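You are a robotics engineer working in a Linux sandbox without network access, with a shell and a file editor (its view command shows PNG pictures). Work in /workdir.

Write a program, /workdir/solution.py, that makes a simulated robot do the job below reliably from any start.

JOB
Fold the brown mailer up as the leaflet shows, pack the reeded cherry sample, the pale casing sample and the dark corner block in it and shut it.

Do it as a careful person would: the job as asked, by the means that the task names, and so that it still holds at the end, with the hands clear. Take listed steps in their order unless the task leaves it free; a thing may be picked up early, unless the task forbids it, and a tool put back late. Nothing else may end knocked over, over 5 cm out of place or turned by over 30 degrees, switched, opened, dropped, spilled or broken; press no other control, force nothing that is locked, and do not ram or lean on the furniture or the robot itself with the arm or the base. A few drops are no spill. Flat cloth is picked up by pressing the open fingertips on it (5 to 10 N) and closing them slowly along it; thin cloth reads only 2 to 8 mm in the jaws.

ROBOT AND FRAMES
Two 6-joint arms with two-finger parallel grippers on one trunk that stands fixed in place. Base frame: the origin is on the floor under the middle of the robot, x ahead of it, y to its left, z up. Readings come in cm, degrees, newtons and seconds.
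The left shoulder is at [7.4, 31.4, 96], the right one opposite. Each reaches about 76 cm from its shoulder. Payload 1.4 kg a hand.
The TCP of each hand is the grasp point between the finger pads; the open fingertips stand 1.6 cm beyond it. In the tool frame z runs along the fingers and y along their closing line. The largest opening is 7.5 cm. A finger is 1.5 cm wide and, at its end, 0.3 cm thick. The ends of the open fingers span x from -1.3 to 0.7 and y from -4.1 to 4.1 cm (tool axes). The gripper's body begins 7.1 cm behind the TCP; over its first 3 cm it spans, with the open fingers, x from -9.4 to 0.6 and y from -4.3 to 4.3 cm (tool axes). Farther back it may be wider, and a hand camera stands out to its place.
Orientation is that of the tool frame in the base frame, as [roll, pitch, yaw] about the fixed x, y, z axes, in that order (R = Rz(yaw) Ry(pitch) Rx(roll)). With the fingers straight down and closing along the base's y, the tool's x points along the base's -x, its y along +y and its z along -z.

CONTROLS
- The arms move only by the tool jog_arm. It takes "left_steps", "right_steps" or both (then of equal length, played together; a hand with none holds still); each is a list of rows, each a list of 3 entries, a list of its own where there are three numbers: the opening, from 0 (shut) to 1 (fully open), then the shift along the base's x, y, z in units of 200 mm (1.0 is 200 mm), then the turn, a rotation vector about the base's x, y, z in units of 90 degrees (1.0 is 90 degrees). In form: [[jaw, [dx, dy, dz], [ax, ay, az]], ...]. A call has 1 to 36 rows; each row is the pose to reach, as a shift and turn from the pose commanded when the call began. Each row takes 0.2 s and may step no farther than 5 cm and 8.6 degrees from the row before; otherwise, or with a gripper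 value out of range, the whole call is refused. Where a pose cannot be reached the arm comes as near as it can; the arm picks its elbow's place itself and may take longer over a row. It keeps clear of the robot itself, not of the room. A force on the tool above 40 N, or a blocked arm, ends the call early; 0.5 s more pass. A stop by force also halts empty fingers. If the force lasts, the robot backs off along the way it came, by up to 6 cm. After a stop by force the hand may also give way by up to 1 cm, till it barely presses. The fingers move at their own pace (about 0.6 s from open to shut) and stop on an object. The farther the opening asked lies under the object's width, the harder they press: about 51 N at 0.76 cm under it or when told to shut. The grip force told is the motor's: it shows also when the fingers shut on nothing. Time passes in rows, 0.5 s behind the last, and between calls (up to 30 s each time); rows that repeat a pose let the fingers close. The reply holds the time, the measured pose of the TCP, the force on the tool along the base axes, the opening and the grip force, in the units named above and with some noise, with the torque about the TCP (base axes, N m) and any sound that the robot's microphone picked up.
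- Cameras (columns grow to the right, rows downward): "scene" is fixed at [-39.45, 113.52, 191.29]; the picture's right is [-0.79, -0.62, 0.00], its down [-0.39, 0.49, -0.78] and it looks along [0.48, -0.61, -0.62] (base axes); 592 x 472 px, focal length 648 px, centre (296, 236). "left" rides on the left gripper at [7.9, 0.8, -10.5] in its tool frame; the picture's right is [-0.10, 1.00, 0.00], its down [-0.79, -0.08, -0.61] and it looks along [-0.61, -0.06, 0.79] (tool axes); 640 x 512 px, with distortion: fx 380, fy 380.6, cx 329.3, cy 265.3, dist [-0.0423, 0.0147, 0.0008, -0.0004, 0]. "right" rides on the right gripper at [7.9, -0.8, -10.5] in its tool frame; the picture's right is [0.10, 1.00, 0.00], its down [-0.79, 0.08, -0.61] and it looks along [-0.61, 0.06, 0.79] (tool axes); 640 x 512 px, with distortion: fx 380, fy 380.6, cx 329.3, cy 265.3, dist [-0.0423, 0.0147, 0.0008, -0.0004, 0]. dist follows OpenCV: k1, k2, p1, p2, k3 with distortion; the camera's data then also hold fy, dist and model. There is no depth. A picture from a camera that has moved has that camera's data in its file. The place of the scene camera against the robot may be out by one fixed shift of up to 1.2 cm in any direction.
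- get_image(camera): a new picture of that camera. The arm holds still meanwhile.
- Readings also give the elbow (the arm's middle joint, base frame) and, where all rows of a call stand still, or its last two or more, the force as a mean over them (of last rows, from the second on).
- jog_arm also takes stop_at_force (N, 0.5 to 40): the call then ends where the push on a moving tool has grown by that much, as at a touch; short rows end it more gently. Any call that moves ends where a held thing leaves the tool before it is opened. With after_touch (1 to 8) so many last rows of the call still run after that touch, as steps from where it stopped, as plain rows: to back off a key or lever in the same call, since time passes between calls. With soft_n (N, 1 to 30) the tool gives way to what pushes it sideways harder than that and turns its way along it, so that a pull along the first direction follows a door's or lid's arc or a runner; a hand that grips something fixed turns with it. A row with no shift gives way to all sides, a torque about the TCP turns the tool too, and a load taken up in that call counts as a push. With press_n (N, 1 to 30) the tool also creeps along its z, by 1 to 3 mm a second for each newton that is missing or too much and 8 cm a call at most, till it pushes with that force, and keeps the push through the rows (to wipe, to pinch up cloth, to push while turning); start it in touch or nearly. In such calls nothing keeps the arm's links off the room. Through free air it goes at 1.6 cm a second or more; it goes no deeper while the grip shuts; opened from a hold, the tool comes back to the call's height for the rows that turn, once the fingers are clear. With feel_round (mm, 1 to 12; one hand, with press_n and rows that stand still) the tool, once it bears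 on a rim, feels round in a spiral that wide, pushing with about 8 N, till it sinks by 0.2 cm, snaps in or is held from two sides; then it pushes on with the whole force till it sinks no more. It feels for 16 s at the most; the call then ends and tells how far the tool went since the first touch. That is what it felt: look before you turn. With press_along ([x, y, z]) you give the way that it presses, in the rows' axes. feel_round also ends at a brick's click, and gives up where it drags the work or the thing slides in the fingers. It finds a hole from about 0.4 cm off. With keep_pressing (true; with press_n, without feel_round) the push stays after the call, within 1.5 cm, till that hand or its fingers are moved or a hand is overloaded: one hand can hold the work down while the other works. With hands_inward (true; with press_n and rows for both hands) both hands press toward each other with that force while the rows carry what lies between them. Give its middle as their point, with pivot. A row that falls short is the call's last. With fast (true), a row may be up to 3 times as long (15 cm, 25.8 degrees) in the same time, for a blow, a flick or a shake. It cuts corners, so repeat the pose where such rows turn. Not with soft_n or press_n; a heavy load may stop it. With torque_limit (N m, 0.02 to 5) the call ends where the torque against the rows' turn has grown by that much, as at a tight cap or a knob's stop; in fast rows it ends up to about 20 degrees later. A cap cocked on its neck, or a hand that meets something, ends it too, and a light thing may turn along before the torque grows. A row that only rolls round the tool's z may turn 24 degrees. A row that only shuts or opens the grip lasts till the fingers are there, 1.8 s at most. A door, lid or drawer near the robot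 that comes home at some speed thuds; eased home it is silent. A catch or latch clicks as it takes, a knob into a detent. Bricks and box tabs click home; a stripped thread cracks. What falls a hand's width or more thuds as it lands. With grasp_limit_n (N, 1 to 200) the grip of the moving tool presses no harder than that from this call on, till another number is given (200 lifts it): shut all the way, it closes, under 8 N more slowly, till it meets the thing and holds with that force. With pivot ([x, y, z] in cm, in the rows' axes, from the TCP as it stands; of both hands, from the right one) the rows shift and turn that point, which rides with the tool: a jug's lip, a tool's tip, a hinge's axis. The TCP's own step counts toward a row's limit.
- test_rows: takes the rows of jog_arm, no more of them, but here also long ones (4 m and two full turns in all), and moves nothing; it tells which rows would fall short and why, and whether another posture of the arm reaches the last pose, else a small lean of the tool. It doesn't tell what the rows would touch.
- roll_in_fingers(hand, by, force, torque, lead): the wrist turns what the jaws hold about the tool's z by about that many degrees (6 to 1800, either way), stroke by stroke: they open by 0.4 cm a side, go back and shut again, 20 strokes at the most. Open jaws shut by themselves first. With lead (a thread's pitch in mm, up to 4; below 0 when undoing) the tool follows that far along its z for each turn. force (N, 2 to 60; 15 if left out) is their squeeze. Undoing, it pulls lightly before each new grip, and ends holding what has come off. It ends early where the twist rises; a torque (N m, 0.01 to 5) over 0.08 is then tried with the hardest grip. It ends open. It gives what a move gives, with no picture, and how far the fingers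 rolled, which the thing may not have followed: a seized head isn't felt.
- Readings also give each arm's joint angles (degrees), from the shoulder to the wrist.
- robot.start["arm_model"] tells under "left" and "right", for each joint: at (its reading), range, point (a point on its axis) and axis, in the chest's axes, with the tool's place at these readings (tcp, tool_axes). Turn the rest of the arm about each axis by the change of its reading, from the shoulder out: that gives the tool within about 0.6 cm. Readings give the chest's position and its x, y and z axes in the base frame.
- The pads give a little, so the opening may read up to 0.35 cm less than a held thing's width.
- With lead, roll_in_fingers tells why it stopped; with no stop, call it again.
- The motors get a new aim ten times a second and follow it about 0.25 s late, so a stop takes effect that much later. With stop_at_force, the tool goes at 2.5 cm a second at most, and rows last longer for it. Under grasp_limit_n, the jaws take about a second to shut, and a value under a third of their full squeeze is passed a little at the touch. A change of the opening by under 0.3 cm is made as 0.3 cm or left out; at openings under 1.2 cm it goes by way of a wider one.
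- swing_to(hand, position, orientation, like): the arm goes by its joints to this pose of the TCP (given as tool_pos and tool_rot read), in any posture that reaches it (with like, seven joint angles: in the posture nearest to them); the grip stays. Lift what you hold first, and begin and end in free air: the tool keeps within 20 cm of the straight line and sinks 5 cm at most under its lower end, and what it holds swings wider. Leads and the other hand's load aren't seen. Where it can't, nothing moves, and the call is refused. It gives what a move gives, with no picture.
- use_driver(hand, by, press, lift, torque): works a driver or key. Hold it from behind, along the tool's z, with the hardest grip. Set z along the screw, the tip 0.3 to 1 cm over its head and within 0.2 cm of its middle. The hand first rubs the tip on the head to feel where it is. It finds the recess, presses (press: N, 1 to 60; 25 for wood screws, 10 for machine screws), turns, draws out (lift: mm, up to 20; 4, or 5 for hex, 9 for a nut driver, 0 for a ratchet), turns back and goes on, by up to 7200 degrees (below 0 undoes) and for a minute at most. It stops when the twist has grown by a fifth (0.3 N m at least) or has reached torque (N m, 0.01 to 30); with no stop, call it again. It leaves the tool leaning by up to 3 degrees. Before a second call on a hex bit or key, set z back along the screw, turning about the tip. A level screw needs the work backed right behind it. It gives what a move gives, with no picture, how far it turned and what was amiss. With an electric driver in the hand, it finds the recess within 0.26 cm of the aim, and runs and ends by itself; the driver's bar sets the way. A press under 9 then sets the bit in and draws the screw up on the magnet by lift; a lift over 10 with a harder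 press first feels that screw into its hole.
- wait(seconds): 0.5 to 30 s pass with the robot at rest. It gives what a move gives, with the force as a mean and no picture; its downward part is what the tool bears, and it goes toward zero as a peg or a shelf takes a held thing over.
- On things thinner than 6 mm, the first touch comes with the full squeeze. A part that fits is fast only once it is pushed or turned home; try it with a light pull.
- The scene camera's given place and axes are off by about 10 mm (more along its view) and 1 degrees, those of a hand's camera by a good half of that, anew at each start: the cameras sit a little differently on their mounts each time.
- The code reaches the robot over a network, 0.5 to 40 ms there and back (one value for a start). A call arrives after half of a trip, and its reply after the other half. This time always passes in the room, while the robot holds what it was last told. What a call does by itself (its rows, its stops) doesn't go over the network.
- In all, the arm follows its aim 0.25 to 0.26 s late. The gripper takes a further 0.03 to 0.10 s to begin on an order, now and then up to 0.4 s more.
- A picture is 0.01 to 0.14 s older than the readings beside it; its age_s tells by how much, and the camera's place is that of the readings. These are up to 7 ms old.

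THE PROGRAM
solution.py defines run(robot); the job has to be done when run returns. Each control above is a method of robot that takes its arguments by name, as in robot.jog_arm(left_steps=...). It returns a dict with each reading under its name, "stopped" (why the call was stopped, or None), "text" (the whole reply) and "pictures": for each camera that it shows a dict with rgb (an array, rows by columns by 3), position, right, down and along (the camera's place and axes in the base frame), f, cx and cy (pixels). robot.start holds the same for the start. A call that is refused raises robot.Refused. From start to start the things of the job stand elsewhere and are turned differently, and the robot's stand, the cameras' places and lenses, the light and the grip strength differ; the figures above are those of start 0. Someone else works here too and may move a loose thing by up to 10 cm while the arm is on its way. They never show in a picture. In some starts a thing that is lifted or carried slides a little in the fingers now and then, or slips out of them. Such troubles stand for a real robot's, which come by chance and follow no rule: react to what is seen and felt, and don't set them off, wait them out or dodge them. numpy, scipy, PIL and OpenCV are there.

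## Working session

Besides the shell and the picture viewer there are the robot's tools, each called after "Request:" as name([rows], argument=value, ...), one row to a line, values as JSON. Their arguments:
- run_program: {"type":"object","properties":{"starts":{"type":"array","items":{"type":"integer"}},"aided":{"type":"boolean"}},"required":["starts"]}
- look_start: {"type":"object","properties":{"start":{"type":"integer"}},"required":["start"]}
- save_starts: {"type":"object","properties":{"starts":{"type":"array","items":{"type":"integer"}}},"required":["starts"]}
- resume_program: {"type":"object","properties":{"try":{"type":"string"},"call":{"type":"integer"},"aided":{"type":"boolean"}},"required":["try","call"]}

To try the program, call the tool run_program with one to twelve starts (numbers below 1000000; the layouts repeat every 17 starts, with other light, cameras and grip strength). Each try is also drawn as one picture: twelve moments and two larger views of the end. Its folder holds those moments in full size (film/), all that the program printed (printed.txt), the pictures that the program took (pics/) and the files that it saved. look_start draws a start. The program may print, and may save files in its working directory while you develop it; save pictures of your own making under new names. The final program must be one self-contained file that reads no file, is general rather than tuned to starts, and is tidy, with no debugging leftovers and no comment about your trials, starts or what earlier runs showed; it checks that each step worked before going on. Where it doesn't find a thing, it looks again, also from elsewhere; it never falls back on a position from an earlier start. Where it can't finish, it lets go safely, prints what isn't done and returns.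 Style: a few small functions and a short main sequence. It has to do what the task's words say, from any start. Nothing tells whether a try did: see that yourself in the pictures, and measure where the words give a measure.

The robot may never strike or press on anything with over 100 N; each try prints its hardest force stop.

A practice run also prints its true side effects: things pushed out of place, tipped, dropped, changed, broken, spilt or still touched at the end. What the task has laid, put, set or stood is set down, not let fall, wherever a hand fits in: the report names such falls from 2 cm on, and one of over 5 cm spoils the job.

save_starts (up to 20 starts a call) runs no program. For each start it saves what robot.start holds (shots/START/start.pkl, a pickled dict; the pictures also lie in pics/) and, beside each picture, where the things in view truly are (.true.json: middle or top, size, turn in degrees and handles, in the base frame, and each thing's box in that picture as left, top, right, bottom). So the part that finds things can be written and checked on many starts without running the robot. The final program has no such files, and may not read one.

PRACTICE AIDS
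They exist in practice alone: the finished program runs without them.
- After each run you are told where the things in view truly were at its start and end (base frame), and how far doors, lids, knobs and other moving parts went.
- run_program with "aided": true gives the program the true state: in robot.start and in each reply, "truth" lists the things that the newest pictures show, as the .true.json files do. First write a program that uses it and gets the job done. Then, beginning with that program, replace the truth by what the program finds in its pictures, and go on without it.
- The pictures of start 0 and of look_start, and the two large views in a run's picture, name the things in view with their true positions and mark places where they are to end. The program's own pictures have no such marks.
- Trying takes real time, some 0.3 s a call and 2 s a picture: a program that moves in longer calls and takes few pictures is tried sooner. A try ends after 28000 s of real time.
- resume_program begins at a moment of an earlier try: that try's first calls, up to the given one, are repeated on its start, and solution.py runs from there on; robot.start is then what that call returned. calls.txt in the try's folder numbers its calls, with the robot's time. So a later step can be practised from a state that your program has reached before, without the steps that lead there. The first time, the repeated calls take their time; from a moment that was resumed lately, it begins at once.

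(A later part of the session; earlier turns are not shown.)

```bash
cd /workdir; cat src/b_eye.py
```

```text
# ---------------------------------------------------------------- the mailer's shape

def both_halves(half):
    return half + [(-x, y) for x, y in half[::-1]]


# Each panel of the flat blank: the panel it hangs on, the way it points, and its outline, which
# begins on its crease. x runs along the box, y from the front wall toward the lid.
PANELS = {
    'base': (None, Y, both_halves([(9.83, -5.65), (9.83, 5.65)])),
    'front': ('base', -Y, both_halves([(9.5, -5.65), (9.5, -11.95), (1.05, -11.95), (.7, -11.15), (0, -10.9)])),
    'back': ('base', Y, both_halves([(9.5, 5.65), (9.5, 11.97)])),
    'lid': ('back', Y, both_halves([(8.7, 11.97), (8.7, 22.93)])),
    'tuck': ('lid', Y, both_halves([(8.2, 22.93), (8.2, 26.5), (7.93, 27.5), (7.2, 28.23), (6.2, 28.5)])),
}
EAR = [(9.5, 5.9), (14.35, 5.9), (14.75, 6.4), (14.75, 10.1), (12.3, 11.6), (9.5, 11.75)]
SIDE_PANELS = {
    'front ear': ('front', [(x, -y) for x, y in EAR]),
    'back ear': ('back', EAR),
    'wing': ('lid', [(8.7, 12.1), (9.5, 12.4), (11, 13.1), (12.1, 14), (13, 15.1), (14.15, 17), (14.15, 20.4),
                     (8.7, 22.15)]),
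    'outer': ('base', [(9.83, -5.78), (16.12, -5.78), (16.12, 5.78), (9.83, 5.78)]),
    'top': ('outer', [(16.12, -5.35), (16.82, -5.35), (16.82, 5.35), (16.12, 5.35)]),
    'inner': ('top', [(16.82, -5.35), (23, -5.05), (23, -4), (23.25, -3.9), (23.25, -2), (23, -1.9), (23, 1.9),
                      (23.25, 2), (23.25, 3.9), (23, 4), (23, 5.05), (16.82, 5.35)]),
}
PANELS.update({
    f'{hand} {name}': (parent if parent in PANELS else f'{hand} {parent}', -SIGN[hand] * X,
                       [(-SIGN[hand] * x, y) for x, y in corners])
    for hand in HANDS for name, (parent, corners) in SIDE_PANELS.items()})
BOARD = .3
CORNERS = [np.c_[corners, np.full(len(corners), BOARD / 2)] for _, _, corners in PANELS.values()]


def rim_points(spacing=.5):
    """Points round all panels: their panel's number, their place and their edge's direction."""
    points = []
    for number, corners in enumerate(CORNERS):
        for a, b in zip(corners, np.roll(corners, -1, 0)):
            count = int(norm(b - a) / spacing)
            points += [(number, a + (b - a) * (k + .5) / count, unit(b - a)) for k in range(count)]
    return map(np.array, zip(*points))


RIM_PANEL, RIM_PLACE, RIM_ALONG = rim_points()


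class Mailer(namedtuple('Mailer', 'T folds root', defaults=({}, 'base'))):
    """The mailer: the pose of the blank's frame, its creases' angles and the panel that lies flat."""

    def folded(self, folds, **changes):
        return self._replace(folds={**self.folds, **folds}, **changes)

    def frames(self):
        frames = {None: np.eye(4)}
        for (name, (parent, way, _)), corners in zip(PANELS.items(), CORNERS):
            angle = self.folds.get(name)
            frames[name] = frames[parent] @ hinged(corners[0], np.cross(way, Z), angle) if angle else frames[parent]
        return self.T @ inv(frames[self.root]) @ np.array([frames[name] for name in PANELS])

    def rim(self, chosen, points=RIM_PLACE, weight=1):
        frames = self.frames()[RIM_PANEL[chosen]]
        return np.einsum('nij,nj->ni', frames[:, :3, :3], points[chosen]) + weight * frames[:, :3, 3]


# ---------------------------------------------------------------- the samples

Kind = namedtuple('Kind', 'length width hue slot')  # slot: its place along the box
KINDS = {'reeded cherry sample': Kind(7.5, 4.4, 1.74, -5.35),
         'pale casing sample': Kind(7.5, 4.4, .55, 5.35),
         'dark corner block': Kind(4.6, 4.6, 1.34, 0)}
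THICKNESS = 1.8
Sample = namedtuple('Sample', 'place heading')


def grid(step, z):
    """Points over the part of the table that is within reach, as an image."""
    return np.stack(np.broadcast_arrays(np.arange(15, 78, step), np.arange(-72, 72, step)[:, None], z), -1)


# ---------------------------------------------------------------- pictures

def camera_pose(data):
    return pose(data['position'] - TABLE_HEIGHT * Z, np.column_stack([data['right'], data['down'], data['along']]))


class Picture:
    """A picture with its camera's pose. `hue` is 0 on the green table and about 1 on card, `warmth` is
    the same but fades in the dark, and `light` is the brightness against the table's."""

    def __init__(self, data, T):
        self.T = T
        self.focal, self.centre = vec(data['f'], data.get('fy', data['f'])), vec(data['cx'], data['cy'])
        self.distortion = np.array(data.get('dist', np.zeros(5)), float)
        rgb = cv2.GaussianBlur(data['rgb'].astype(np.float32), (0, 0), .8)
        coarse = cv2.blur(rgb, (7, 7))[::4, ::4].reshape(-1, 3)
        coarse = coarse[coarse.sum(1) > 150]
        hue = coarse[:, 0] / coarse[:, 1]
        red, green, _ = (rgb / np.median(coarse[hue < 1.06 * np.percentile(hue, 4)], 0)).transpose(2, 0, 1)
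        self.warmth, self.light = 7 * (red - green) / (red + green + .5), (red + green) / 2
        self.hue = 7 * (red - green) / (red + green + .02)

    @property
    def eye(self):
        return self.T[:3, 3]

    def pixels(self, points, T=None):
        p = apply(inv(self.T if T is None else T), points)
        x, y = np.moveaxis(np.clip(p[..., :2] / np.maximum(p[..., 2:], 1), -2.5, 2.5), -1, 0)
        k1, k2, p1, p2, k3 = self.distortion
        r = x * x + y * y
        scale = 1 + r * (k1 + r * (k2 + r * k3))
        bent = x * scale + 2 * p1 * x * y + p2 * (r + 2 * x * x), y * scale + p1 * (r + 2 * y * y) + 2 * p2 * x * y
        return np.stack(bent, -1) * self.focal + self.centre

    def at(self, image, points):
        """The image's values where it shows the points; nan outside of it."""
        return map_coordinates(image, np.moveaxis(self.pixels(points), -1, 0)[::-1], order=1, cval=np.nan)

    def silhouette(self, mailer):
        """The rim points on the mailer's silhouette: numbers, places and directions outward."""
        def spot(places):
            return np.clip(self.pixels(places).round() + 600, 0, 1799).astype(np.int32)

        canvas = np.zeros((1800, 1800), np.uint8)
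        for frame, corners in zip(mailer.frames(), CORNERS):
            outline = np.linspace(corners, np.roll(corners, -1, 0), 4, False, axis=1).reshape(-1, 3)
            cv2.fillPoly(canvas, [spot(apply(frame, outline))], 1)
        numbers = np.arange(len(RIM_PANEL))
        points = mailer.rim(numbers)
        across = unit(np.cross(mailer.rim(numbers, RIM_ALONG, 0), points - self.eye))
        ahead, behind = (canvas[tuple(spot(points + s * across).T[::-1])].astype(int) for s in (.5, -.5))
        keep = ahead != behind
        return numbers[keep], points[keep], (across * (behind - ahead)[:, None])[keep]

    def edges(self, mailer, reach):
        """Where card gives way to table near the silhouette: the rim points' numbers, the planes
        (point, normal) in which they are seen, and how many could have been seen."""
        numbers, points, outward = self.silhouette(mailer)
        offsets = np.arange(-reach - .4, reach + .41, .05)
        lines = points[:, None] + offsets[:, None] * outward[:, None]
        warmth = np.where(self.at(self.light, lines) > .3, self.at(self.warmth, lines), np.nan)
        fall = -gaussian_filter1d(np.minimum(warmth, 1.2), 2, order=1, truncate=3)[:, 8:-8]
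        best = np.argmax(np.nan_to_num(fall) * np.exp(-.5 * (offsets[8:-8] / reach) ** 2), 1)
        each = np.arange(len(points))
        found = (fall[each, best] > .06) & (warmth[each, best + 14] < .5)
        thickness = BOARD / 2 * abs((mailer.frames()[RIM_PANEL[numbers], :3, 2] * outward).sum(1))
        seen = points + (offsets[best + 8] - thickness)[:, None] * outward
        return numbers[found], seen[found], outward[found], np.isfinite(fall[:, fall.shape[1] // 2]).sum()

    def search(self, mailer, shift, turn, step):
        """The mailer moved over the table, within these bounds, to where it fits best."""
        _, points, outward = self.silhouette(mailer)
        ray = points - self.eye
        outward = unit(outward - ray * outward[:, 2:] / ray[:, 2:]) * step * .8
        pairs = np.stack([points - outward, points + outward])[:, ::len(points) // 110 + 1]
        card = np.where(self.light > .3, np.clip(2 * self.warmth - 1, -1, 1), 0)
        grid = np.arange(-shift, shift + .01, step)
        shifts, best = vec(*itertools.product(grid, grid, [0])), []
        for angle in np.arange(-turn, turn + .01, 3 * step):
            T = hinged(mailer.T[:3, 3], Z, angle)
            inside, outside = np.nan_to_num(self.at(card, apply(T, pairs)[:, None] + shifts[:, None]))
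            score = (inside - outside).sum(1)
            best.append((score.max(), pose(shifts[score.argmax()]) @ T))
        return mailer._replace(T=max(best, key=lambda entry: entry[0])[1] @ mailer.T)

    def fit(self, mailer, creases=(), free=(0, 1, 5), reaches=(2, 1, .5, .3)):
        """Fits the pose and the given creases to the edges; also gives the share that fits."""
        def changed(v):
            motion = np.zeros(6)
            motion[list(free)] = v[:len(free)]
            folds = {name: mailer.folds.get(name, 0) + 10 * by for name, by in zip(creases, v[len(free):])}
            return mailer.folded(folds, T=mailer.T @ twist(motion * [1, 1, 1, 4, 4, 4]))

        def misses(v):
            return np.r_[((changed(v).rim(numbers) - seen) * outward).sum(1), .15 * reach * v]

        v = np.zeros(len(free) + len(creases))
        for reach in reaches:
            numbers, seen, outward, visible = self.edges(changed(v), reach)
            v = least_squares(misses, v, loss='cauchy', f_scale=reach / 4, xtol=1e-3, ftol=1e-4).x
        return changed(v), (abs(misses(v)[:len(numbers)]) < .2).sum() / max(visible, 40)

    def fingertip(self, guess):
        """The pixel of the dark finger's end near the guess, or None."""
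        left, top = guess.round().astype(int) - (36, 28)
        light = self.light[top:top + 66, left:left + 72]
        dark = (light < (np.percentile(light[-8:], 12) + np.percentile(light[:12], 30)) / 2).astype(np.uint8)
        _, labels = cv2.connectedComponents(cv2.morphologyEx(dark, cv2.MORPH_OPEN, np.ones((3, 3))))
        finger = labels == np.bincount(labels[-1], labels[-1] > 0).argmax()
        row = finger.any(1).argmax()
        if not 4 <= row < 54 or not 10 <= (column := int(np.flatnonzero(finger[row + 2]).mean())) < 61:
            return None
        patch = light[row - 3:row + 8, column - 10:column + 11]
        ground, tip = np.median(patch[0]), np.median(patch[7:, 9:12])
        cover = np.clip((ground - patch) / max(ground - tip, .3), 0, 1)
        cover[cover < .12] = 0
        if cover[0].sum() > 1.5 or not 4 < cover[7].sum() < 17:
            return None
        return vec(left + column - 10 + cover[3:7].sum(0) @ np.arange(21) / cover[3:7].sum(),
                   top + row + 3.5 - cover[:7, 8:13].mean(1).sum())

    def bare(self, points):
        return (abs(self.at(self.warmth, points)) < .2) & (self.at(self.light, points) > .4)

    def blobs(self, mask, z):
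        """The mask's patches of about a sample's size, on the plane z: their points and those round them."""
        points = grid(.15, z)
        image = (self.at(mask.astype(np.float32), points) > .5).astype(np.uint8)
        image = cv2.morphologyEx(cv2.medianBlur(image, 5), cv2.MORPH_OPEN, np.ones((7, 7)))
        count, labels, stats, _ = cv2.connectedComponentsWithStats(image)
        for blob in (labels == k for k in range(1, count) if 600 < stats[k, 4] < 3200):
            yield points[blob], points[cv2.dilate(blob.astype(np.uint8), np.ones((13, 13))) > blob]

    def samples(self):
        """The samples that lie in full view on the table, each with its misfit."""
        _, labels = cv2.connectedComponents(cv2.erode((self.light < .3).astype(np.uint8), np.ones((5, 5))))
        clear = cv2.dilate((np.isin(labels, labels[-1]) & (labels > 0)).astype(np.uint8), np.ones((11, 11))) == 0
        bright = (self.light > 1.4) & (self.hue < .75)
        for mask, lowest, doubt in ((self.hue > .3) | bright, 0, 0), (self.hue > 1.15, .3, .3), (bright, 1.2, .4):
            for inside, ring in self.blobs(mask & clear, (lowest + THICKNESS) / 2):
                hue, table = np.median(self.at(self.hue, inside)), self.bare(ring).mean()
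                place, sides, angle = cv2.minAreaRect(inside[:, :2].astype(np.float32))
                slant = (place - self.eye[:2]) / self.eye[2] * (THICKNESS - lowest)
                sides = sides - abs(slant @ rot(Z, angle)[:2, :2])
                for name, kind in KINDS.items():
                    misfit = (doubt + norm(np.sort(sides) - (kind.width, kind.length))
                              + 3 * max(0, abs(hue - kind.hue) - .2) + 4 * max(0, .45 - table))
                    if misfit < 1.5:
                        yield misfit, name, Sample(vec(*place), angle + 90 * sides.argmax())
```

```bash
cd /workdir; cat src/c_setup.py
```

```text
# ---------------------------------------------------------------- looking

FLAT_PLACE = flat_pose(40, -10)  # where the back wall is folded
STATION = flat_pose(43, 0, -90)  # where the box is finished
BLANK_MIDDLE = vec(0, 3, 0)
SEEN = .4  # the share of the silhouette that has to fit


def aloft(hand, out=38, away=28, lean=0):
    return Side(hand, flat_pose(0, 0, -90))([out, away, 23], tool(0, lean))


def pointing(hand, target, distance, tilt, lean, spin=0, gap=0):
    R = tool(tilt, lean, spin)
    return Side(hand, flat_pose(*target[:2], -90))(-distance * R[:, 2], R, gap=gap)


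def outlooks(hand):
    """Poses from which a hand's camera covers its half of the table."""
    return [aloft(hand, 14, 27), aloft(hand, 28, 46, 8), aloft(hand, 46, 27)]


class Job(Rig):
    """The robot with what it knows of the things on the table."""

    def __init__(self, robot):
        super().__init__(robot)
        self.mailer, self.samples, self.bare = Mailer(flat_pose(44, -8)), {}, None

    def side(self, hand):
        return Side(hand, self.mailer.T)

    def expect(self, folds, **changes):
        self.mailer = self.mailer.folded(folds, **changes)

    def see(self, hand, *creases):
        """Measures the mailer's pose and the given creases; looks again from elsewhere if need be."""
        arm = self.arms[hand]
        here = Way(arm.tip(arm.goal), ORIGIN, ORIGIN, arm.gap)
        for step in (None, [-2, 3 * SIGN[hand], 4], [0, 8 * SIGN[hand], 2]):
            if step:
                self.go(hand, here._replace(T=pose(step) @ here.T))
            picture = self.look(hand)
            mailer, share = picture.fit(self.mailer, creases)
            if share < .7:
                moved = picture.fit(picture.search(self.mailer, 12, 36, 1.5), creases)
                mailer, share = moved if moved[1] > share + .05 else (mailer, share)
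            if share > SEEN:
                self.mailer = mailer
                return [mailer.folds[name] for name in creases]
        raise Trouble('the mailer is not to be seen where it should be')

    def note_samples(self, pictures):
        sightings = sorted((entry for picture in pictures for entry in picture.samples()),
                           key=lambda entry: -entry[0])
        found = {name: sample for _, name, sample in sightings}
        self.samples.update(found)
        return found


# The doubt in an arm's joint zeros, its camera's place and turn on the hand, and its shoulder's place.
ERROR_SPREAD = vec(.7, .7, .7, 4, 1.5, 2, .4, .4, .6, .6, .6, .6, 1.5, .5, .5)
Shot = namedtuple('Shot', 'arm q picture edges')


def fingertips_in(picture, arm):
    """Pairs of a fingertip's place on the hand and its pixel."""
    tips = [vec(.54, y, -.08) for y in ([0] if arm.opening < .1 else vec(-1, 1) * (arm.opening / 2 + .2))]
    pixels = [picture.fingertip(picture.pixels(tip, arm.mount @ twist(arm.errors[6:12]))) for tip in tips]
    return [(tip, pixel) for tip, pixel in zip(tips, pixels) if pixel is not None]


def fit_errors(job, shots, tips):
    """Fits both arms' errors and the blank's pose to the shots; tells whether they all agree."""
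    def misses(v):
        errors, blank = dict(zip(HANDS, v[3:].reshape(2, -1))), flat_pose(*v[:3])
        edges = [((apply(picture.T @ inv(arm.camera(q, errors[arm.hand])) @ blank, RIM_PLACE[numbers]) - seen)
                  * outward).sum(1) for arm, q, picture, (numbers, seen, outward, _) in shots]
        pixels = [picture.pixels(tip, arm.mount @ twist(errors[arm.hand][6:12])) - pixel
                  for arm, picture, (tip, pixel) in tips]
        return edges, np.r_[np.ravel(pixels) / 3, v[3:] / np.tile(ERROR_SPREAD, 2) / 2]

    def weighted(v):
        edges, others = misses(v)
        return np.r_[np.concatenate(edges), others]

    T = job.mailer.T
    v = least_squares(weighted, np.r_[T[:2, 3], bearing(T[:, 0]), np.zeros(30)], ftol=1e-4).x
    if max(np.median(abs(edges)) for edges in misses(v)[0]) > .4:
        return False
    job.mailer = Mailer(flat_pose(*v[:3]))
    for hand, errors in zip(HANDS, v[3:].reshape(2, -1)):
        job.arms[hand].errors = errors
    return True


def calibrate(job, views):
    """Learns the errors of arms and cameras from pictures of the flat blank, and gives these."""
    for _ in range(3):
        shots, tips, taken = [], [], []
        for hand, arm in job.arms.items():
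            for way in filter(arm.reaches, views(hand, apply(job.mailer.T, BLANK_MIDDLE))):
                job.go(hand, way, way, step=4)
                picture = job.look(hand)
                taken.append((arm, arm.q, picture))
                tips += [(arm, picture, tip) for tip in fingertips_in(picture, arm)]
                mailer, share = picture.fit(picture.search(job.mailer, 12, 18, 2), (), range(6), (3, 2, 1, .5, .3))
                edges = picture.edges(mailer, .3)
                if share > SEEN and len(edges[0]) > 50:
                    shots.append(Shot(arm, arm.q, picture, edges))
            job.go(hand, aloft(hand), step=4)
        enough = all(sum(shot.arm is arm for shot in shots) > 1 for arm in job.arms.values())
        if enough and fit_errors(job, shots, tips):
            for arm, q, picture in taken:
                picture.T = arm.camera(q)
            return [picture for _, _, picture in taken]
        find_blank(job)
    raise Trouble('the pictures of the blank do not agree')


def wide_views(hand, middle):
    target = np.clip(middle[0], 36, 48), SIGN[hand] * np.clip(SIGN[hand] * middle[1], -12, 20)
    return [pointing(hand, target, 20, 20, 5, gap=FULL_GAP), pointing(hand, target, 17, 40, 12),
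            pointing(hand, target, 19, 25, 0, -45), *outlooks(hand)]


def close_views(hand, middle):
    target = middle + [4, 6 * SIGN[hand], 0]
    return [pointing(hand, target, *view) for view in (
        (16, 5, 5, 45, FULL_GAP), (15, 5, 32, 0, FULL_GAP), (13, 45, 30), (15, 50, 5), (17, 20, 5, -50),
        (16, 45, 0, -85))]


def find_blank(job):
    for out, away in (14, 30), (26, 40):
        job.move({hand: [aloft(hand, out, away)] for hand in HANDS}, step=4)
        fits = [picture.fit(picture.search(Mailer(flat_pose(44, -8)), 28, 180, 2), (), range(6), (3, 2, 1, .5))
                for picture in map(job.look, HANDS)]
        mailer, share = max(fits, key=lambda fit: fit[1])
        if share > SEEN:
            job.mailer = Mailer(flat_pose(*mailer.T[:2, 3], bearing(mailer.T[:, 0])))
            return job.move({hand: [aloft(hand)] for hand in HANDS}, step=4)
    raise Trouble('the flat mailer was not found')


def survey(job):
    """Finds the blank, the samples and the free parts of the table."""
    find_blank(job)
    pictures = calibrate(job, wide_views)
    job.bare = np.any([picture.bare(grid(1, 0)) for picture in pictures], 0)
    job.note_samples(pictures)
    for name in KINDS.keys() - job.samples.keys():
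        find_sample(job, name)


# ---------------------------------------------------------------- handling the samples

PACKING_LEAN = 25  # clears both the upright lid and the front wall


def nearer_hand(place):
    return 'left' if place[1] > 0 else 'right'


def poke(hand, place, z, push=ORIGIN, gap=0):
    """The fingertips at a place, the hand leaning back as far as the reach demands."""
    reach = place[:2] - shoulder(hand)
    lean = np.clip((norm(reach) - 42) * 2, 0, 40)
    return Way(pose([*place[:2], z], rot(Z, bearing(reach) - 90) @ tool(0, lean)), ORIGIN, push, gap)


def find_sample(job, name):
    """Looks for a sample where it was last seen, then all over the table; gives the hand for it."""
    def view_of(place):
        hand = nearer_hand(place)
        return hand, poke(hand, place - unit(place - shoulder(hand)) * 4, 14, gap=FULL_GAP)

    hands = HANDS[::SIGN[nearer_hand(job.samples[name].place)]] if name in job.samples else HANDS
    views = [(hand, way._replace(gap=gap)) for gap in (0, FULL_GAP) for hand in hands for way in outlooks(hand)]
    views[:0] = [view_of(job.samples[name].place)] if name in job.samples else []
    for hand, way in views:
        job.move({hand: [way], OTHER[hand]: [aloft(OTHER[hand])]}, step=4)
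        if name in job.note_samples([job.look(hand)]):
            return nearer_hand(job.samples[name].place)
    raise Trouble(f'the {name} was not found')


def around(sample, lean, tilt=0):
    """Makes waypoints for the fingers on the two long sides of a sample."""
    R = rot(Z, sample.heading - 90)
    return lambda z, gap, down=0: Way(pose([*sample.place - .35 * R[:2, 1], z], R @ tool(tilt, lean)),
                                      vec(.54, 0, 0), -down * Z, gap)


def ways_to_hold(job, name, sample, slants):
    """Those of the slants (lean, tilt) at which a hand can hold the sample, each with its heading."""
    hand, kind = nearer_hand(sample.place), KINDS[name]
    radial = bearing(sample.place - shoulder(hand))
    offsets = wrap(sample.heading - radial + np.arange(0, 360, 90 if kind.length == kind.width else 180))
    for slant in slants:
        for offset in sorted(offsets[abs(offsets) < 105], key=abs):
            held = Sample(sample.place, radial + offset)
            at = around(held, *slant)
            camera_clear = slant[0] == 0 or apply(at(0, 0).T, [9.5, 0, -12])[0] > 20.5
            if camera_clear and all(job.arms[hand].reaches(at(z, 0)) for z in (0, 8)):
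                yield held, slant


def pull_closer(job, hand, place):
    nearer = place - 6 * unit(place - shoulder(hand))
    job.go(hand, poke(hand, place, 7), poke(hand, place, 3), within=.3)
    job.go(hand, poke(hand, place, 1.4, -4 * Z), poke(hand, nearer, 1.4, -4 * Z), step=.6)
    job.go(hand, poke(hand, nearer, 2.5), poke(hand, nearer, 10))


def grips(job, hand, name):
    return abs(job.arms[hand].opening - KINDS[name].width) < .6


def pick_up(job, name, slants):
    """Takes a sample and lifts it a little; gives the hand and its slant, or None after a miss."""
    hand = find_sample(job, name)
    sample = job.samples[name]
    held, slant = next(ways_to_hold(job, name, sample, slants), (None, None))
    if not held:
        return pull_closer(job, hand, sample.place)
    at = around(held, *slant)
    job.relax()
    above = at(0, FULL_GAP)
    job.go(hand, above._replace(T=above.T @ pose(-10 * Z)), within=.3)
    job.note_samples([job.look(hand)])
    sample = job.samples[name]
    if norm(sample.place - held.place) > 2.5:
        return None
    at = around(Sample(sample.place, held.heading + np.clip(wrap(sample.heading - held.heading, 90), -8, 8)), *slant)
    job.go(hand, at(3.5, FULL_GAP), within=.25)
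    job.go(hand, at(.35, FULL_GAP), step=1, within=.25)
    job.go(hand, *[at(.35, gap) for gap in (6, 5, 4, 3, 3, 3)])
    if not grips(job, hand, name):
        return job.go(hand, *[at(.5, FULL_GAP)] * 3, at(10, FULL_GAP))
    job.go(hand, at(3.5, 3))
    return hand, slant


def footprint(name, sample, margin=0):
    half = vec(KINDS[name].length, KINDS[name].width) / 2 + margin
    return sample.place + vec(*itertools.product((-1, 0, 1), repeat=2)) * half @ rot(Z, -sample.heading)[:2, :2]


def in_the_way(job, points):
    """Whether the blank or the hands will sweep over one of these points."""
    path = np.linspace(apply(job.mailer.T, BLANK_MIDDLE), apply(FLAT_PLACE, BLANK_MIDDLE), 6)[:, :2]
    x, y = points.T
    return bool((norm(points[:, None] - path, axis=2) < 27).any()
                or ((x < 55.5) & (-42 < y) & (y < 26) | (x < 52) & (abs(y) < 42)).any())


def parking_place(job, name, hand, slant):
    """A free place on the table that is out of the way and from which the sample can be packed."""
    cells = grid(1, 0)[..., :2]
    others = [sample.place for other, sample in job.samples.items() if other != name]
    own = norm(cells - job.samples[name].place, axis=2) < 5
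    free = cv2.morphologyEx((job.bare | own).astype(np.uint8), cv2.MORPH_CLOSE, np.ones((3, 3)))
    for place in sorted(cells[free > 0], key=lambda place: norm(place - vec(46, 46 * SIGN[hand]))):
        sample = Sample(place, np.clip(bearing(place - shoulder(hand)), -10, 10))
        corners = footprint(name, sample, .6)
        if (nearer_hand(place) == hand and not in_the_way(job, corners)
                and map_coordinates(free, (corners - cells[0, 0]).T[::-1], order=0).all()
                and all(norm((place - other) / [10, 8]) > 1 for other in others)
                and len(list(ways_to_hold(job, name, sample, [slant, (PACKING_LEAN, 0)]))) > 1):
            return sample
    raise Trouble(f'there is no room to put the {name} aside')


def ready_to_pack(job, name):
    return any(ways_to_hold(job, name, job.samples[name], [(PACKING_LEAN, 0)]))


def put_aside(job, name):
    """Moves a sample to where it is out of the way and easy to take."""
    for _ in range(6):
        if ready_to_pack(job, name) and not in_the_way(job, footprint(name, job.samples[name])):
            return
        taken = pick_up(job, name, [(PACKING_LEAN, 0), (PACKING_LEAN, 10), (PACKING_LEAN, -10), (12, 0), (0, 0)])
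        if taken:
            hand, (lean, tilt) = taken
            job.samples[name] = parking_place(job, name, hand, (lean, 0))
            at = around(job.samples[name], lean)
            job.go(hand, at(3.5, 3), within=.3)
            job.go(hand, at(.3, 3, 2), step=.6)
            job.go(hand, *[at(.5, 6.5)] * 3, at(8, 6.5))
        find_sample(job, name)
    raise Trouble(f'the {name} could not be put aside')


# ---------------------------------------------------------------- sliding the blank

DRAG_SPOTS = vec([18, 0, 0], [-18, 0, 0], [0, -9, 0], [0, 25, 0], [12, -8.8, 0], [-12, -8.8, 0],
                 [11, 18.5, 0], [-11, 18.5, 0], [12, 8.8, 0], [-12, 8.8, 0])
DRAG_FORCE = 5


def drag_tracks(job, shift, turn):
    """Two fingertips' tracks, as far apart as can be, for this move of the blank."""
    T = job.mailer.T
    middle = apply(T, BLANK_MIDDLE)
    table_edge = np.percentile(grid(1, 0)[0, job.bare[job.bare.any(1)].argmax(1), 0], 10)
    for part in 1, .6, .3:
        tracks = np.stack([apply(pose(shift * t) @ hinged(middle, Z, turn * t) @ T, DRAG_SPOTS)
                           for t in np.linspace(0, part, 10)], 1)
        usable = [[track for track in tracks if track[:, 0].min() > max(table_edge + 2, 25)
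                   and norm(track[:, :2] - shoulder(hand), axis=1).max() < 58] for hand in HANDS]
        spread, pair = max((((a - b)[:, 1].min(), (a, b)) for a, b in itertools.product(*usable)),
                           key=lambda entry: entry[0], default=(0, None))
        if spread > 19:
            return dict(zip(HANDS, pair))
    raise Trouble('the hands do not reach the blank')


def slide_blank(job):
    """Slides the flat blank under two fingertips to where the folding begins."""
    press = -DRAG_FORCE * Z
    for _ in range(12):
        middle = apply(job.mailer.T, BLANK_MIDDLE)
        job.move({hand: [pointing(hand, [42, np.clip(middle[1], -12, 4) + 8 * SIGN[hand]], 18, 22, 8)]
                  for hand in HANDS}, step=4)
        job.see(nearer_hand(middle))
        shift = apply(FLAT_PLACE, BLANK_MIDDLE) - apply(job.mailer.T, BLANK_MIDDLE)
        turn = -bearing(job.mailer.T[:, 0])
        if abs(turn) < 4 and norm(shift) < 1.5:
            return job.move({hand: [aloft(hand)] for hand in HANDS}, step=4)
        tracks = drag_tracks(job, shift, np.clip(turn * 1.2, -55, 55)).items()
        job.move({hand: [poke(hand, track[0], 6), poke(hand, track[0], 1.5)] for hand, track in tracks}, step=3)
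        job.move({hand: [poke(hand, track[0], 0, press)] for hand, track in tracks}, step=.5)
        job.move({hand: [poke(hand, b, 0, press + DRAG_FORCE / 2 * unit(b - a)) for a, b in zip(track, track[1:])]
                  for hand, track in tracks}, step=2)
        job.move({hand: [poke(hand, track[-1], 0, press), poke(hand, track[-1], 1.2), poke(hand, track[-1], 6)]
                  for hand, track in tracks})
        (a, b), (c, d) = (track[[0, -1]] for _, track in tracks)
        job.expect({}, T=pose((b + d - a - c) / 2) @ hinged((a + c) / 2, Z, .85 * wrap(bearing(b - d) - bearing(a - c)))
                   @ job.mailer.T)
    raise Trouble('the blank could not be slid into place')


def make_room(job):
    for name in sorted(KINDS, key=lambda name: job.samples[name].place[0]):
        put_aside(job, name)
    slide_blank(job)
    calibrate(job, close_views)
```

```bash
cd /workdir; cat src/d_fold.py
```

```text
# ---------------------------------------------------------------- the back and front walls

HALF_DEPTH = 5.65  # from the base's middle to the creases of these walls
SET_TIME = 9  # how long a crease is held so that it keeps its fold


def across(angle):
    """The way a panel's edge moves while it is raised through this angle."""
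    return spoke(angle + 90)


def pinches_card(job, hand):
    return .1 < job.arms[hand].opening < .5


def lift_edge(job):
    """Raises the front wall's edge by friction with one finger and slips the other finger under it."""
    side, arm, gap, half = job.side('right'), job.arms['right'], 6.75, 3.5

    def at(out, z, tilt=0, lean=-5, yaw=7, inward=0, down=0):
        return side([11.95 + out, half - 2, z], tool(tilt, lean, 90, yaw), vec(-inward, 0, -down), gap,
                    vec(.54, half, 0))

    def arc(z, *slant, inward=7):
        return at(np.sqrt(17.6 ** 2 - z * z) - 17.6, z, *slant, inward=inward)

    job.relax('right')
    job.go('right', at(4, 10), at(2.5, 5), at(1, 1))
    job.go('right', at(1, -.4, down=.5), step=.3)
    floor = side.local(arm.place())[2] - .25
    job.go('right', *[at(0, floor, inward=force, down=.5) for force in (4, 8, 8)], step=.2)
    job.go('right', at(0, floor, inward=7, down=.5), at(0, .7, inward=7), step=.15)
    job.go('right', arc(1.5), arc(2.24, 12, 12), arc(3.2, 29, 21, 5), arc(3.2, 29, 21, -8, inward=2.8), step=.3, turn=4)
    picture = job.look('right')
    flat, raised = (picture.fit(job.mailer.folded({'back': angle}, root='back'), ('back', 'front'), (), (.7, .4))[1]
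                    for angle in (0, 10))
    if flat > raised:
        job.go('right', at(1, 6, 10, 10))
        return False
    point = vec(.54, -half, -2.2)
    place = side.local(apply(arm.tip(arm.goal), point))
    job.go('right', side(place + .5 * Z, tool(29, 21, 90, -13), gap=gap, point=point),
           side(place + Z, tool(22, 33, 90, -10), gap=gap, point=point), turn=5)
    job.go('right', side([9.45, -2, 2.6], tool(55), gap=5.25, point=pad(5.25)), step=.5, turn=5)
    return True


def pinch_base(job):
    """With a finger under the front wall, reaches in over it and pinches the base."""
    side, crease = job.side('right'), vec(-HALF_DEPTH, -4, .15)
    job.go('right', *[side(crease + 17.6 * spoke(angle) + (4 - angle / 6) * Y, tool(54, angle - 10), gap=5.25,
                           point=pad(5.25) - 2.4 * Z) for angle in (18, 26, 34)])
    job.go('right', *[side(crease + 10.3 * spoke(33), tool(56, 24), gap=gap, point=pad(gap))
                      for gap in (5.25, 3.75, 3, 2.25, 1.5, .75, .3, 0, 0, 0)], step=1)
    return pinches_card(job, 'right')


def take_base(job):
    """The left hand holds the blank down till the right one has its base between the fingers."""
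    def holding(out, z, down=0, tilt=55):
        return job.side('left')([out, 0, z], tool(tilt), -down * Z)

    job.relax()
    job.move({'left': [holding(12, 8), holding(8.5, 1.2)],
              'right': [pointing('right', job.mailer.T[:, 3] - 9 * vec(0, 1, 0, 0), 18, 15, 5)]})
    job.go('left', holding(8.5, .1, 2), holding(8.5, .1, 14), step=.4)
    for _ in range(6):
        job.see('right')
        if any(lift_edge(job) for _ in range(2)) and pinch_base(job):
            return job.go('left', holding(8.5, .3), holding(12, 3.5), holding(32, 10, tilt=30), aloft('left'))
        job.go('right', pointing('right', job.mailer.T[:, 3] - 9 * vec(0, 1, 0, 0), 18, 15, 5, gap=FULL_GAP))
    raise Trouble('the blank could not be lifted')


def at_crease(hand, y):
    """A hand's side of the back crease, once the blank has been slid to bring that to y."""
    return Side(hand, flat_pose(FLAT_PLACE[0, 3], y))


def on_base(y, angle, push=ORIGIN, gap=0, radius=10.3):
    return at_crease('right', y)(vec(0, -4, .15) + radius * spoke(angle), tool(90 - angle, 24), push, gap)


def flip_base(job, y):
    """Turns the base over against the table, which folds the back crease as far as the ears allow."""
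    def at(crease, angle, down=0):
        way = on_base(crease, angle, -down * Z)
        return way._replace(T=way.T @ pose(4.93 * Z), point=4.93 * Z)

    job.go('right', at(-24, 33), *[at(-24, angle, 3) for angle in range(40, 131, 5)], at(-24, 135, 5))
    job.wait(6)
    job.go('right', *[at(-24, angle, 2) for angle in range(130, 69, -10)], at(-20, 70), at(y, 70),
           *[at(y, angle, 1) for angle in (60, 45, 35, 25)], within=.2)


def overfold_back(job, y):
    """A left fingertip folds the back wall far enough that it will stand upright."""
    side, crease, base = at_crease('left', y), vec(0, -3.5, .15), 25

    def at(wall, force=0):
        return side(crease + 5.2 * spoke(wall - base) - .2 * across(wall - base),
                    tool(np.interp(wall, [80, 150], [60, 45]), 20), force * across(wall - base))

    def beside(out, z, tilt):
        return side(crease + [out, 0, z], tool(tilt, 20))

    job.relax('left')
    job.go('left', beside(24, 8, 50), beside(12, 3.5, 60), at(70), within=.3)
    for walls in (80, 90, 100), (110, 120, 130), (138, 145), (151, 156), (160,):
        stages = [(wall, np.interp(wall, [70, 130, 158], [0, 10, 16])) for wall in walls]
        job.move({'left': [at(*stage) for stage in stages],
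                  'right': [on_base(y, base, .3 * force * across(base) - [.7 * force * sin(wall - base), 0, 2])
                            for wall, force in stages]}, step=.5, within=.3, tries=2)
    job.wait(12)
    job.relax()
    job.move({'left': [at(140, 7), at(120, 4), at(100), at(80), beside(14, 4, 60), beside(28, 9, 40), aloft('left')],
              'right': [on_base(y, base, vec(-inward, 0, -1)) for inward in (5, 3, 0)]})


def fold_back_wall(job):
    y = 2
    take_base(job)
    flip_base(job, y)
    overfold_back(job, y)
    if not pinches_card(job, 'right'):
        raise Trouble('the blank slipped out of the fingers')
    job.go('right', *[on_base(y, angle, -Z) for angle in (40, 55, 70, 86)], within=.2)
    job.go('right', *[on_base(y, 86, gap=gap) for gap in (2.2, 5.2, 5.2)], on_base(y, 86, gap=5.2, radius=22),
           aloft('right'))
    job.mailer = Mailer(flat_pose(FLAT_PLACE[0, 3], y - HALF_DEPTH), {'back': 78}, 'back')


def fold_front_wall(job):
    """The left hand pinches the front wall, lays the base down and turns the box to face the robot."""
    def at(back, front, radius=3.2, gap=0, down=0):
        return side(vec(HALF_DEPTH, -5, .15) + 11.3 * spoke(180 - back) + radius * spoke(180 - back - front),
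                    tool(back + front - 90, 24), -down * Z, gap)

    job.relax()
    for _ in range(3):
        job.go('left', pointing('left', apply(job.mailer.T, [2, 9, 0]), 26, 30, 12))
        back, _ = job.see('left', 'back', 'front')
        side = job.side('left')
        job.go('left', at(back, 0, 13, 6), at(back, 0, gap=6), within=.2)
        job.go('left', *[at(back, 0, gap=gap) for gap in (4.5, 3, 1.5, .75, 0, 0, 0)])
        if pinches_card(job, 'left'):
            break
        job.go('left', *[at(back, 0, gap=6)] * 3, at(back, 0, 13, 6))
    else:
        raise Trouble('the front wall could not be pinched')
    job.go('left', at(min(back, 70), 0), *[at(60 * (1 - t), 90 * t) for t in np.linspace(0, 1, 6)], at(0, 90, down=2),
           step=1.5, turn=4)
    way, T = at(0, 90, down=1), job.mailer.T
    job.go('left', *[way._replace(T=blend(T, STATION, t) @ inv(T) @ way.T) for t in np.linspace(.1, 1, 10)], turn=5)
    job.mailer = Mailer(STATION, {'back': 82, 'front': 90})
    job.grip = job.side('left')([5, -HALF_DEPTH, 3.35], tool(24, 0, -90), -4 * Z)
    job.go('left', job.grip)


# ---------------------------------------------------------------- the side walls

def overlook(job, hand, *creases):
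    """Looks at the box from the hand's side and measures it."""
    job.relax(hand)
    job.go(hand, job.side(hand)([21, -3, 18], tool(35, 15)), step=3)
    return job.see(hand, *creases)


def rocked(job, hand, angle):
    """The holding hand's waypoint that lifts the working hand's end of the box off the table."""
    edge = job.side(OTHER[hand]).frame @ pose(9.8 * X)
    return job.grip._replace(T=edge @ pose(R=rot(Y, angle)) @ inv(edge) @ job.grip.T, push=ORIGIN)


def fold_ear(job, hand, wall, last):
    """A fingertip swings the ear of the 'back' or 'front' wall inward, and on to the angle `last`."""
    side, end = job.side(hand), 1 if wall == 'back' else -1

    def at(angle, radius=4, z=None, force=0):
        if wall == 'back':
            slope, slant = 87, (45, np.interp(angle, [0, 45, 85], [10, 25, 45]))
            z = z or np.interp(angle, [30, 90], [3, 1.6])
        else:
            slope, slant, z = 90, (np.interp(angle, [45, 110], [15, 40]), 25 - max(0, angle) / 14.5), z or 3
        inside = radius * sin(angle) - .6 * cos(angle)
        return side([9.5 + radius * cos(angle) + .5 * sin(angle),
                     end * (HALF_DEPTH + z * cos(slope) - inside * sin(slope)), z * sin(slope) + inside * cos(slope)],
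                    tool(*slant), -force * vec(sin(angle), end * cos(angle), 0))

    job.go(hand, *([at(0, 14, 12), at(-20, 7, 4), at(-28)] if wall == 'back' else [at(-30, 5, 11), at(-32)]), within=.3)
    for angles in range(0, 76, 15), (90, 105), (120, last):
        job.go(hand, *[at(angle, force=min(2, angle / 30)) for angle in angles], step=1, within=.3)
    job.wait(SET_TIME)
    job.relax(hand)
    job.go(hand, at(110), at(90), at(70), at(60, 5, 10))
    job.expect({f'{hand} {wall} ear': 80})


def swing_up(job, hand, start, arc):
    """Rocks the box, slips a fingertip under its side flap and takes that up along the arc."""
    side = job.side(hand)
    job.move({OTHER[hand]: [rocked(job, hand, 8)],
              hand: [side([start[0], 0, 10], tool(45, 25)), side([start[0], 0, start[2]], tool(56, 25))]}, within=.3)
    job.go(hand, side([start[1], 0, start[2]], tool(56, 25)), step=1)
    job.move({OTHER[hand]: [rocked(job, hand, 8), rocked(job, hand, 4), job.grip], hand: arc}, step=1)


def crease_top(job, hand):
    """Pre-folds the narrow top of the side wall while the front ear still holds the outer wall down."""
    side = job.side(hand)

    def arc(angle, force=0):
        return side(vec(16.12, 0, .15) + 4.5 * spoke(angle) - .35 * across(angle),
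                    tool(55 - max(0, angle - 110) * .4, 25), force * across(angle))

    swing_up(job, hand, (27, 20.5, 1.2), [arc(angle) for angle in (20, 35, 50)])
    for angles in (70, 90, 110), (125, 140, 152):
        job.go(hand, *[arc(angle, 3) for angle in angles], step=1, within=.3)
    job.wait(SET_TIME)
    job.relax(hand)
    job.go(hand, arc(130), arc(100), arc(80), side([22, 0, 10], tool(35, 25)))
    job.expect({f'{hand} top': 80})


def straighten_back(job, hand):
    """Nudges the back wall upright from behind, by its wing."""
    side, R = job.side(hand), tool(55, 5)
    job.go(hand, side([19, 6, 14], R), side([18, 13, 14], R), side([10.5, 12, 12.5], R), side([10.5, 8, 12.5], R))
    job.go(hand, side([10.5, 4.8, 12.5], R, -1.5 * Y), step=.6, within=.3)
    job.relax(hand)
    job.go(hand, side([10.5, 7, 12.5], R), step=.4)
    job.go(hand, side([10.5, 10, 12.5], R), side([19, 10, 14], R))


def raise_outer_wall(job, hand):
    side = job.side(hand)

    def arc(angle, force=0):
        return side(vec(9.83, 0, .15) + 4.6 * spoke(angle) - .35 * across(angle), tool(58, 25), force * across(angle))

    swing_up(job, hand, (21.5, 14.8, 1), [arc(angle) for angle in (20, 32, 45)])
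    job.go(hand, *[arc(angle, angle / 15) for angle in (55, 65, 75, 83, 90)], step=.5, within=.3)
    job.wait(7)
    job.relax(hand)
    job.go(hand, arc(70), arc(45), side([17, 0, 4], tool(58, 25)), side([21, 0, 9], tool(50, 25)))
    job.expect({f'{hand} outer': 48})


def lock_inner_wall(job, hand):
    """One finger backs the outer wall while the other folds the inner wall down till its tabs click home."""
    side = job.side(hand)

    def at(place, tilt, gap, push=ORIGIN):
        return side(place + .3 * Y, tool(tilt, 28), push, gap, pad(gap))

    def outer(angle, radius, tilt, force=0):
        return at(vec(9.83, 0, .15) + radius * spoke(angle) - .15 * across(angle), tilt,
                  (6.4 - radius) / sin(tilt + angle - 90), force * (across(angle) - spoke(angle)))

    def inner(angle, radius, tilt):
        x, _, z = vec(9.13, 0, 6.44) - radius * spoke(angle) + .15 * across(angle)
        gap = (10 - x) / cos(tilt)
        return at(vec(10, 0, z - gap * sin(tilt)), tilt, gap, -2 * cos(angle) * Z)

    job.go(hand, at(vec(21, 0, 8), 58, 6), at(vec(19, 0, 6), 58, 6), at(vec(16, 0, 4.4), 58, 6), within=.3)
    job.go(hand, outer(50, 4.5, 58), step=.5)
    job.go(hand, outer(60, 4.4, 50, 1), outer(70, 4.3, 42, 2), outer(80, 4.1, 33, 2), outer(90, 3.95, 24, 3),
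           step=.4, turn=4, within=.3, tries=2)
    job.go(hand, inner(15, 4.7, 12), inner(30, 4.9, 4), inner(45, 5, 0), inner(60, 5.3, 0),
           step=.4, turn=4, within=.3, tries=2)
    clicks = job.clicks
    for gaps in (3.2, 2.8, 2.4, 2, 1.6, 1.2, .7), (1.2, .7), (1.2, .7):
        job.go(hand, *[at(vec(10, 0, 1.6), 0, gap) for gap in (*gaps, 0, 0, 0)], step=.4, turn=4)
        job.wait(3)
        job.go(hand, *[at(vec(10.3, 0, 1.6), 0, 2)] * 4)
        if job.clicks >= clicks + 2:
            return job.expect({f'{hand} {name}': 90 for name in ('outer', 'top', 'inner', 'back ear', 'front ear')})
    raise Trouble(f'the {hand} inner wall did not lock')


def fold_side(job, hand):
    back_ear, front_ear, top, outer = (f'{hand} {name}' for name in ('back ear', 'front ear', 'top', 'outer'))
    overlook(job, hand, 'back', 'front')
    fold_ear(job, hand, 'back', 138)
    overlook(job, hand, 'back', back_ear)
    crease_top(job, hand)
    overlook(job, hand, 'back', top)
    fold_ear(job, hand, 'front', 135)
    back, *_ = overlook(job, hand, 'back', 'front', back_ear, front_ear, top)
    if back < 86:
        straighten_back(job, hand)
        overlook(job, hand, 'back')
    raise_outer_wall(job, hand)
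    overlook(job, hand, 'back', outer, top)
    lock_inner_wall(job, hand)


def astride(side, gap=0, z=2.8, down=0):
    """The fingers on both faces of a finished side wall."""
    return side([9.5, .3, z], tool(0, 28), -down * Z, gap)


def fold_right_side(job):
    fold_side(job, 'right')
    side, held = job.side('right'), job.grip._replace(push=ORIGIN, gap=3.75)
    job.relax()
    job.grip = astride(side, down=4)
    job.go('right', *[astride(side, gap) for gap in (2.2, .8, 0, 0)], job.grip)
    job.go('left', held, held, held, held._replace(T=pose([0, 5, 10]) @ held.T))


def fold_left_side(job):
    fold_side(job, 'left')
    job.relax()
    job.move({hand: [astride(job.side(hand), 2.6)] * 3 + [astride(job.side(hand), 2.6, 12),
                                                          job.side(hand)([24, -6, 22], tool(10, 10))] for hand in HANDS})
```

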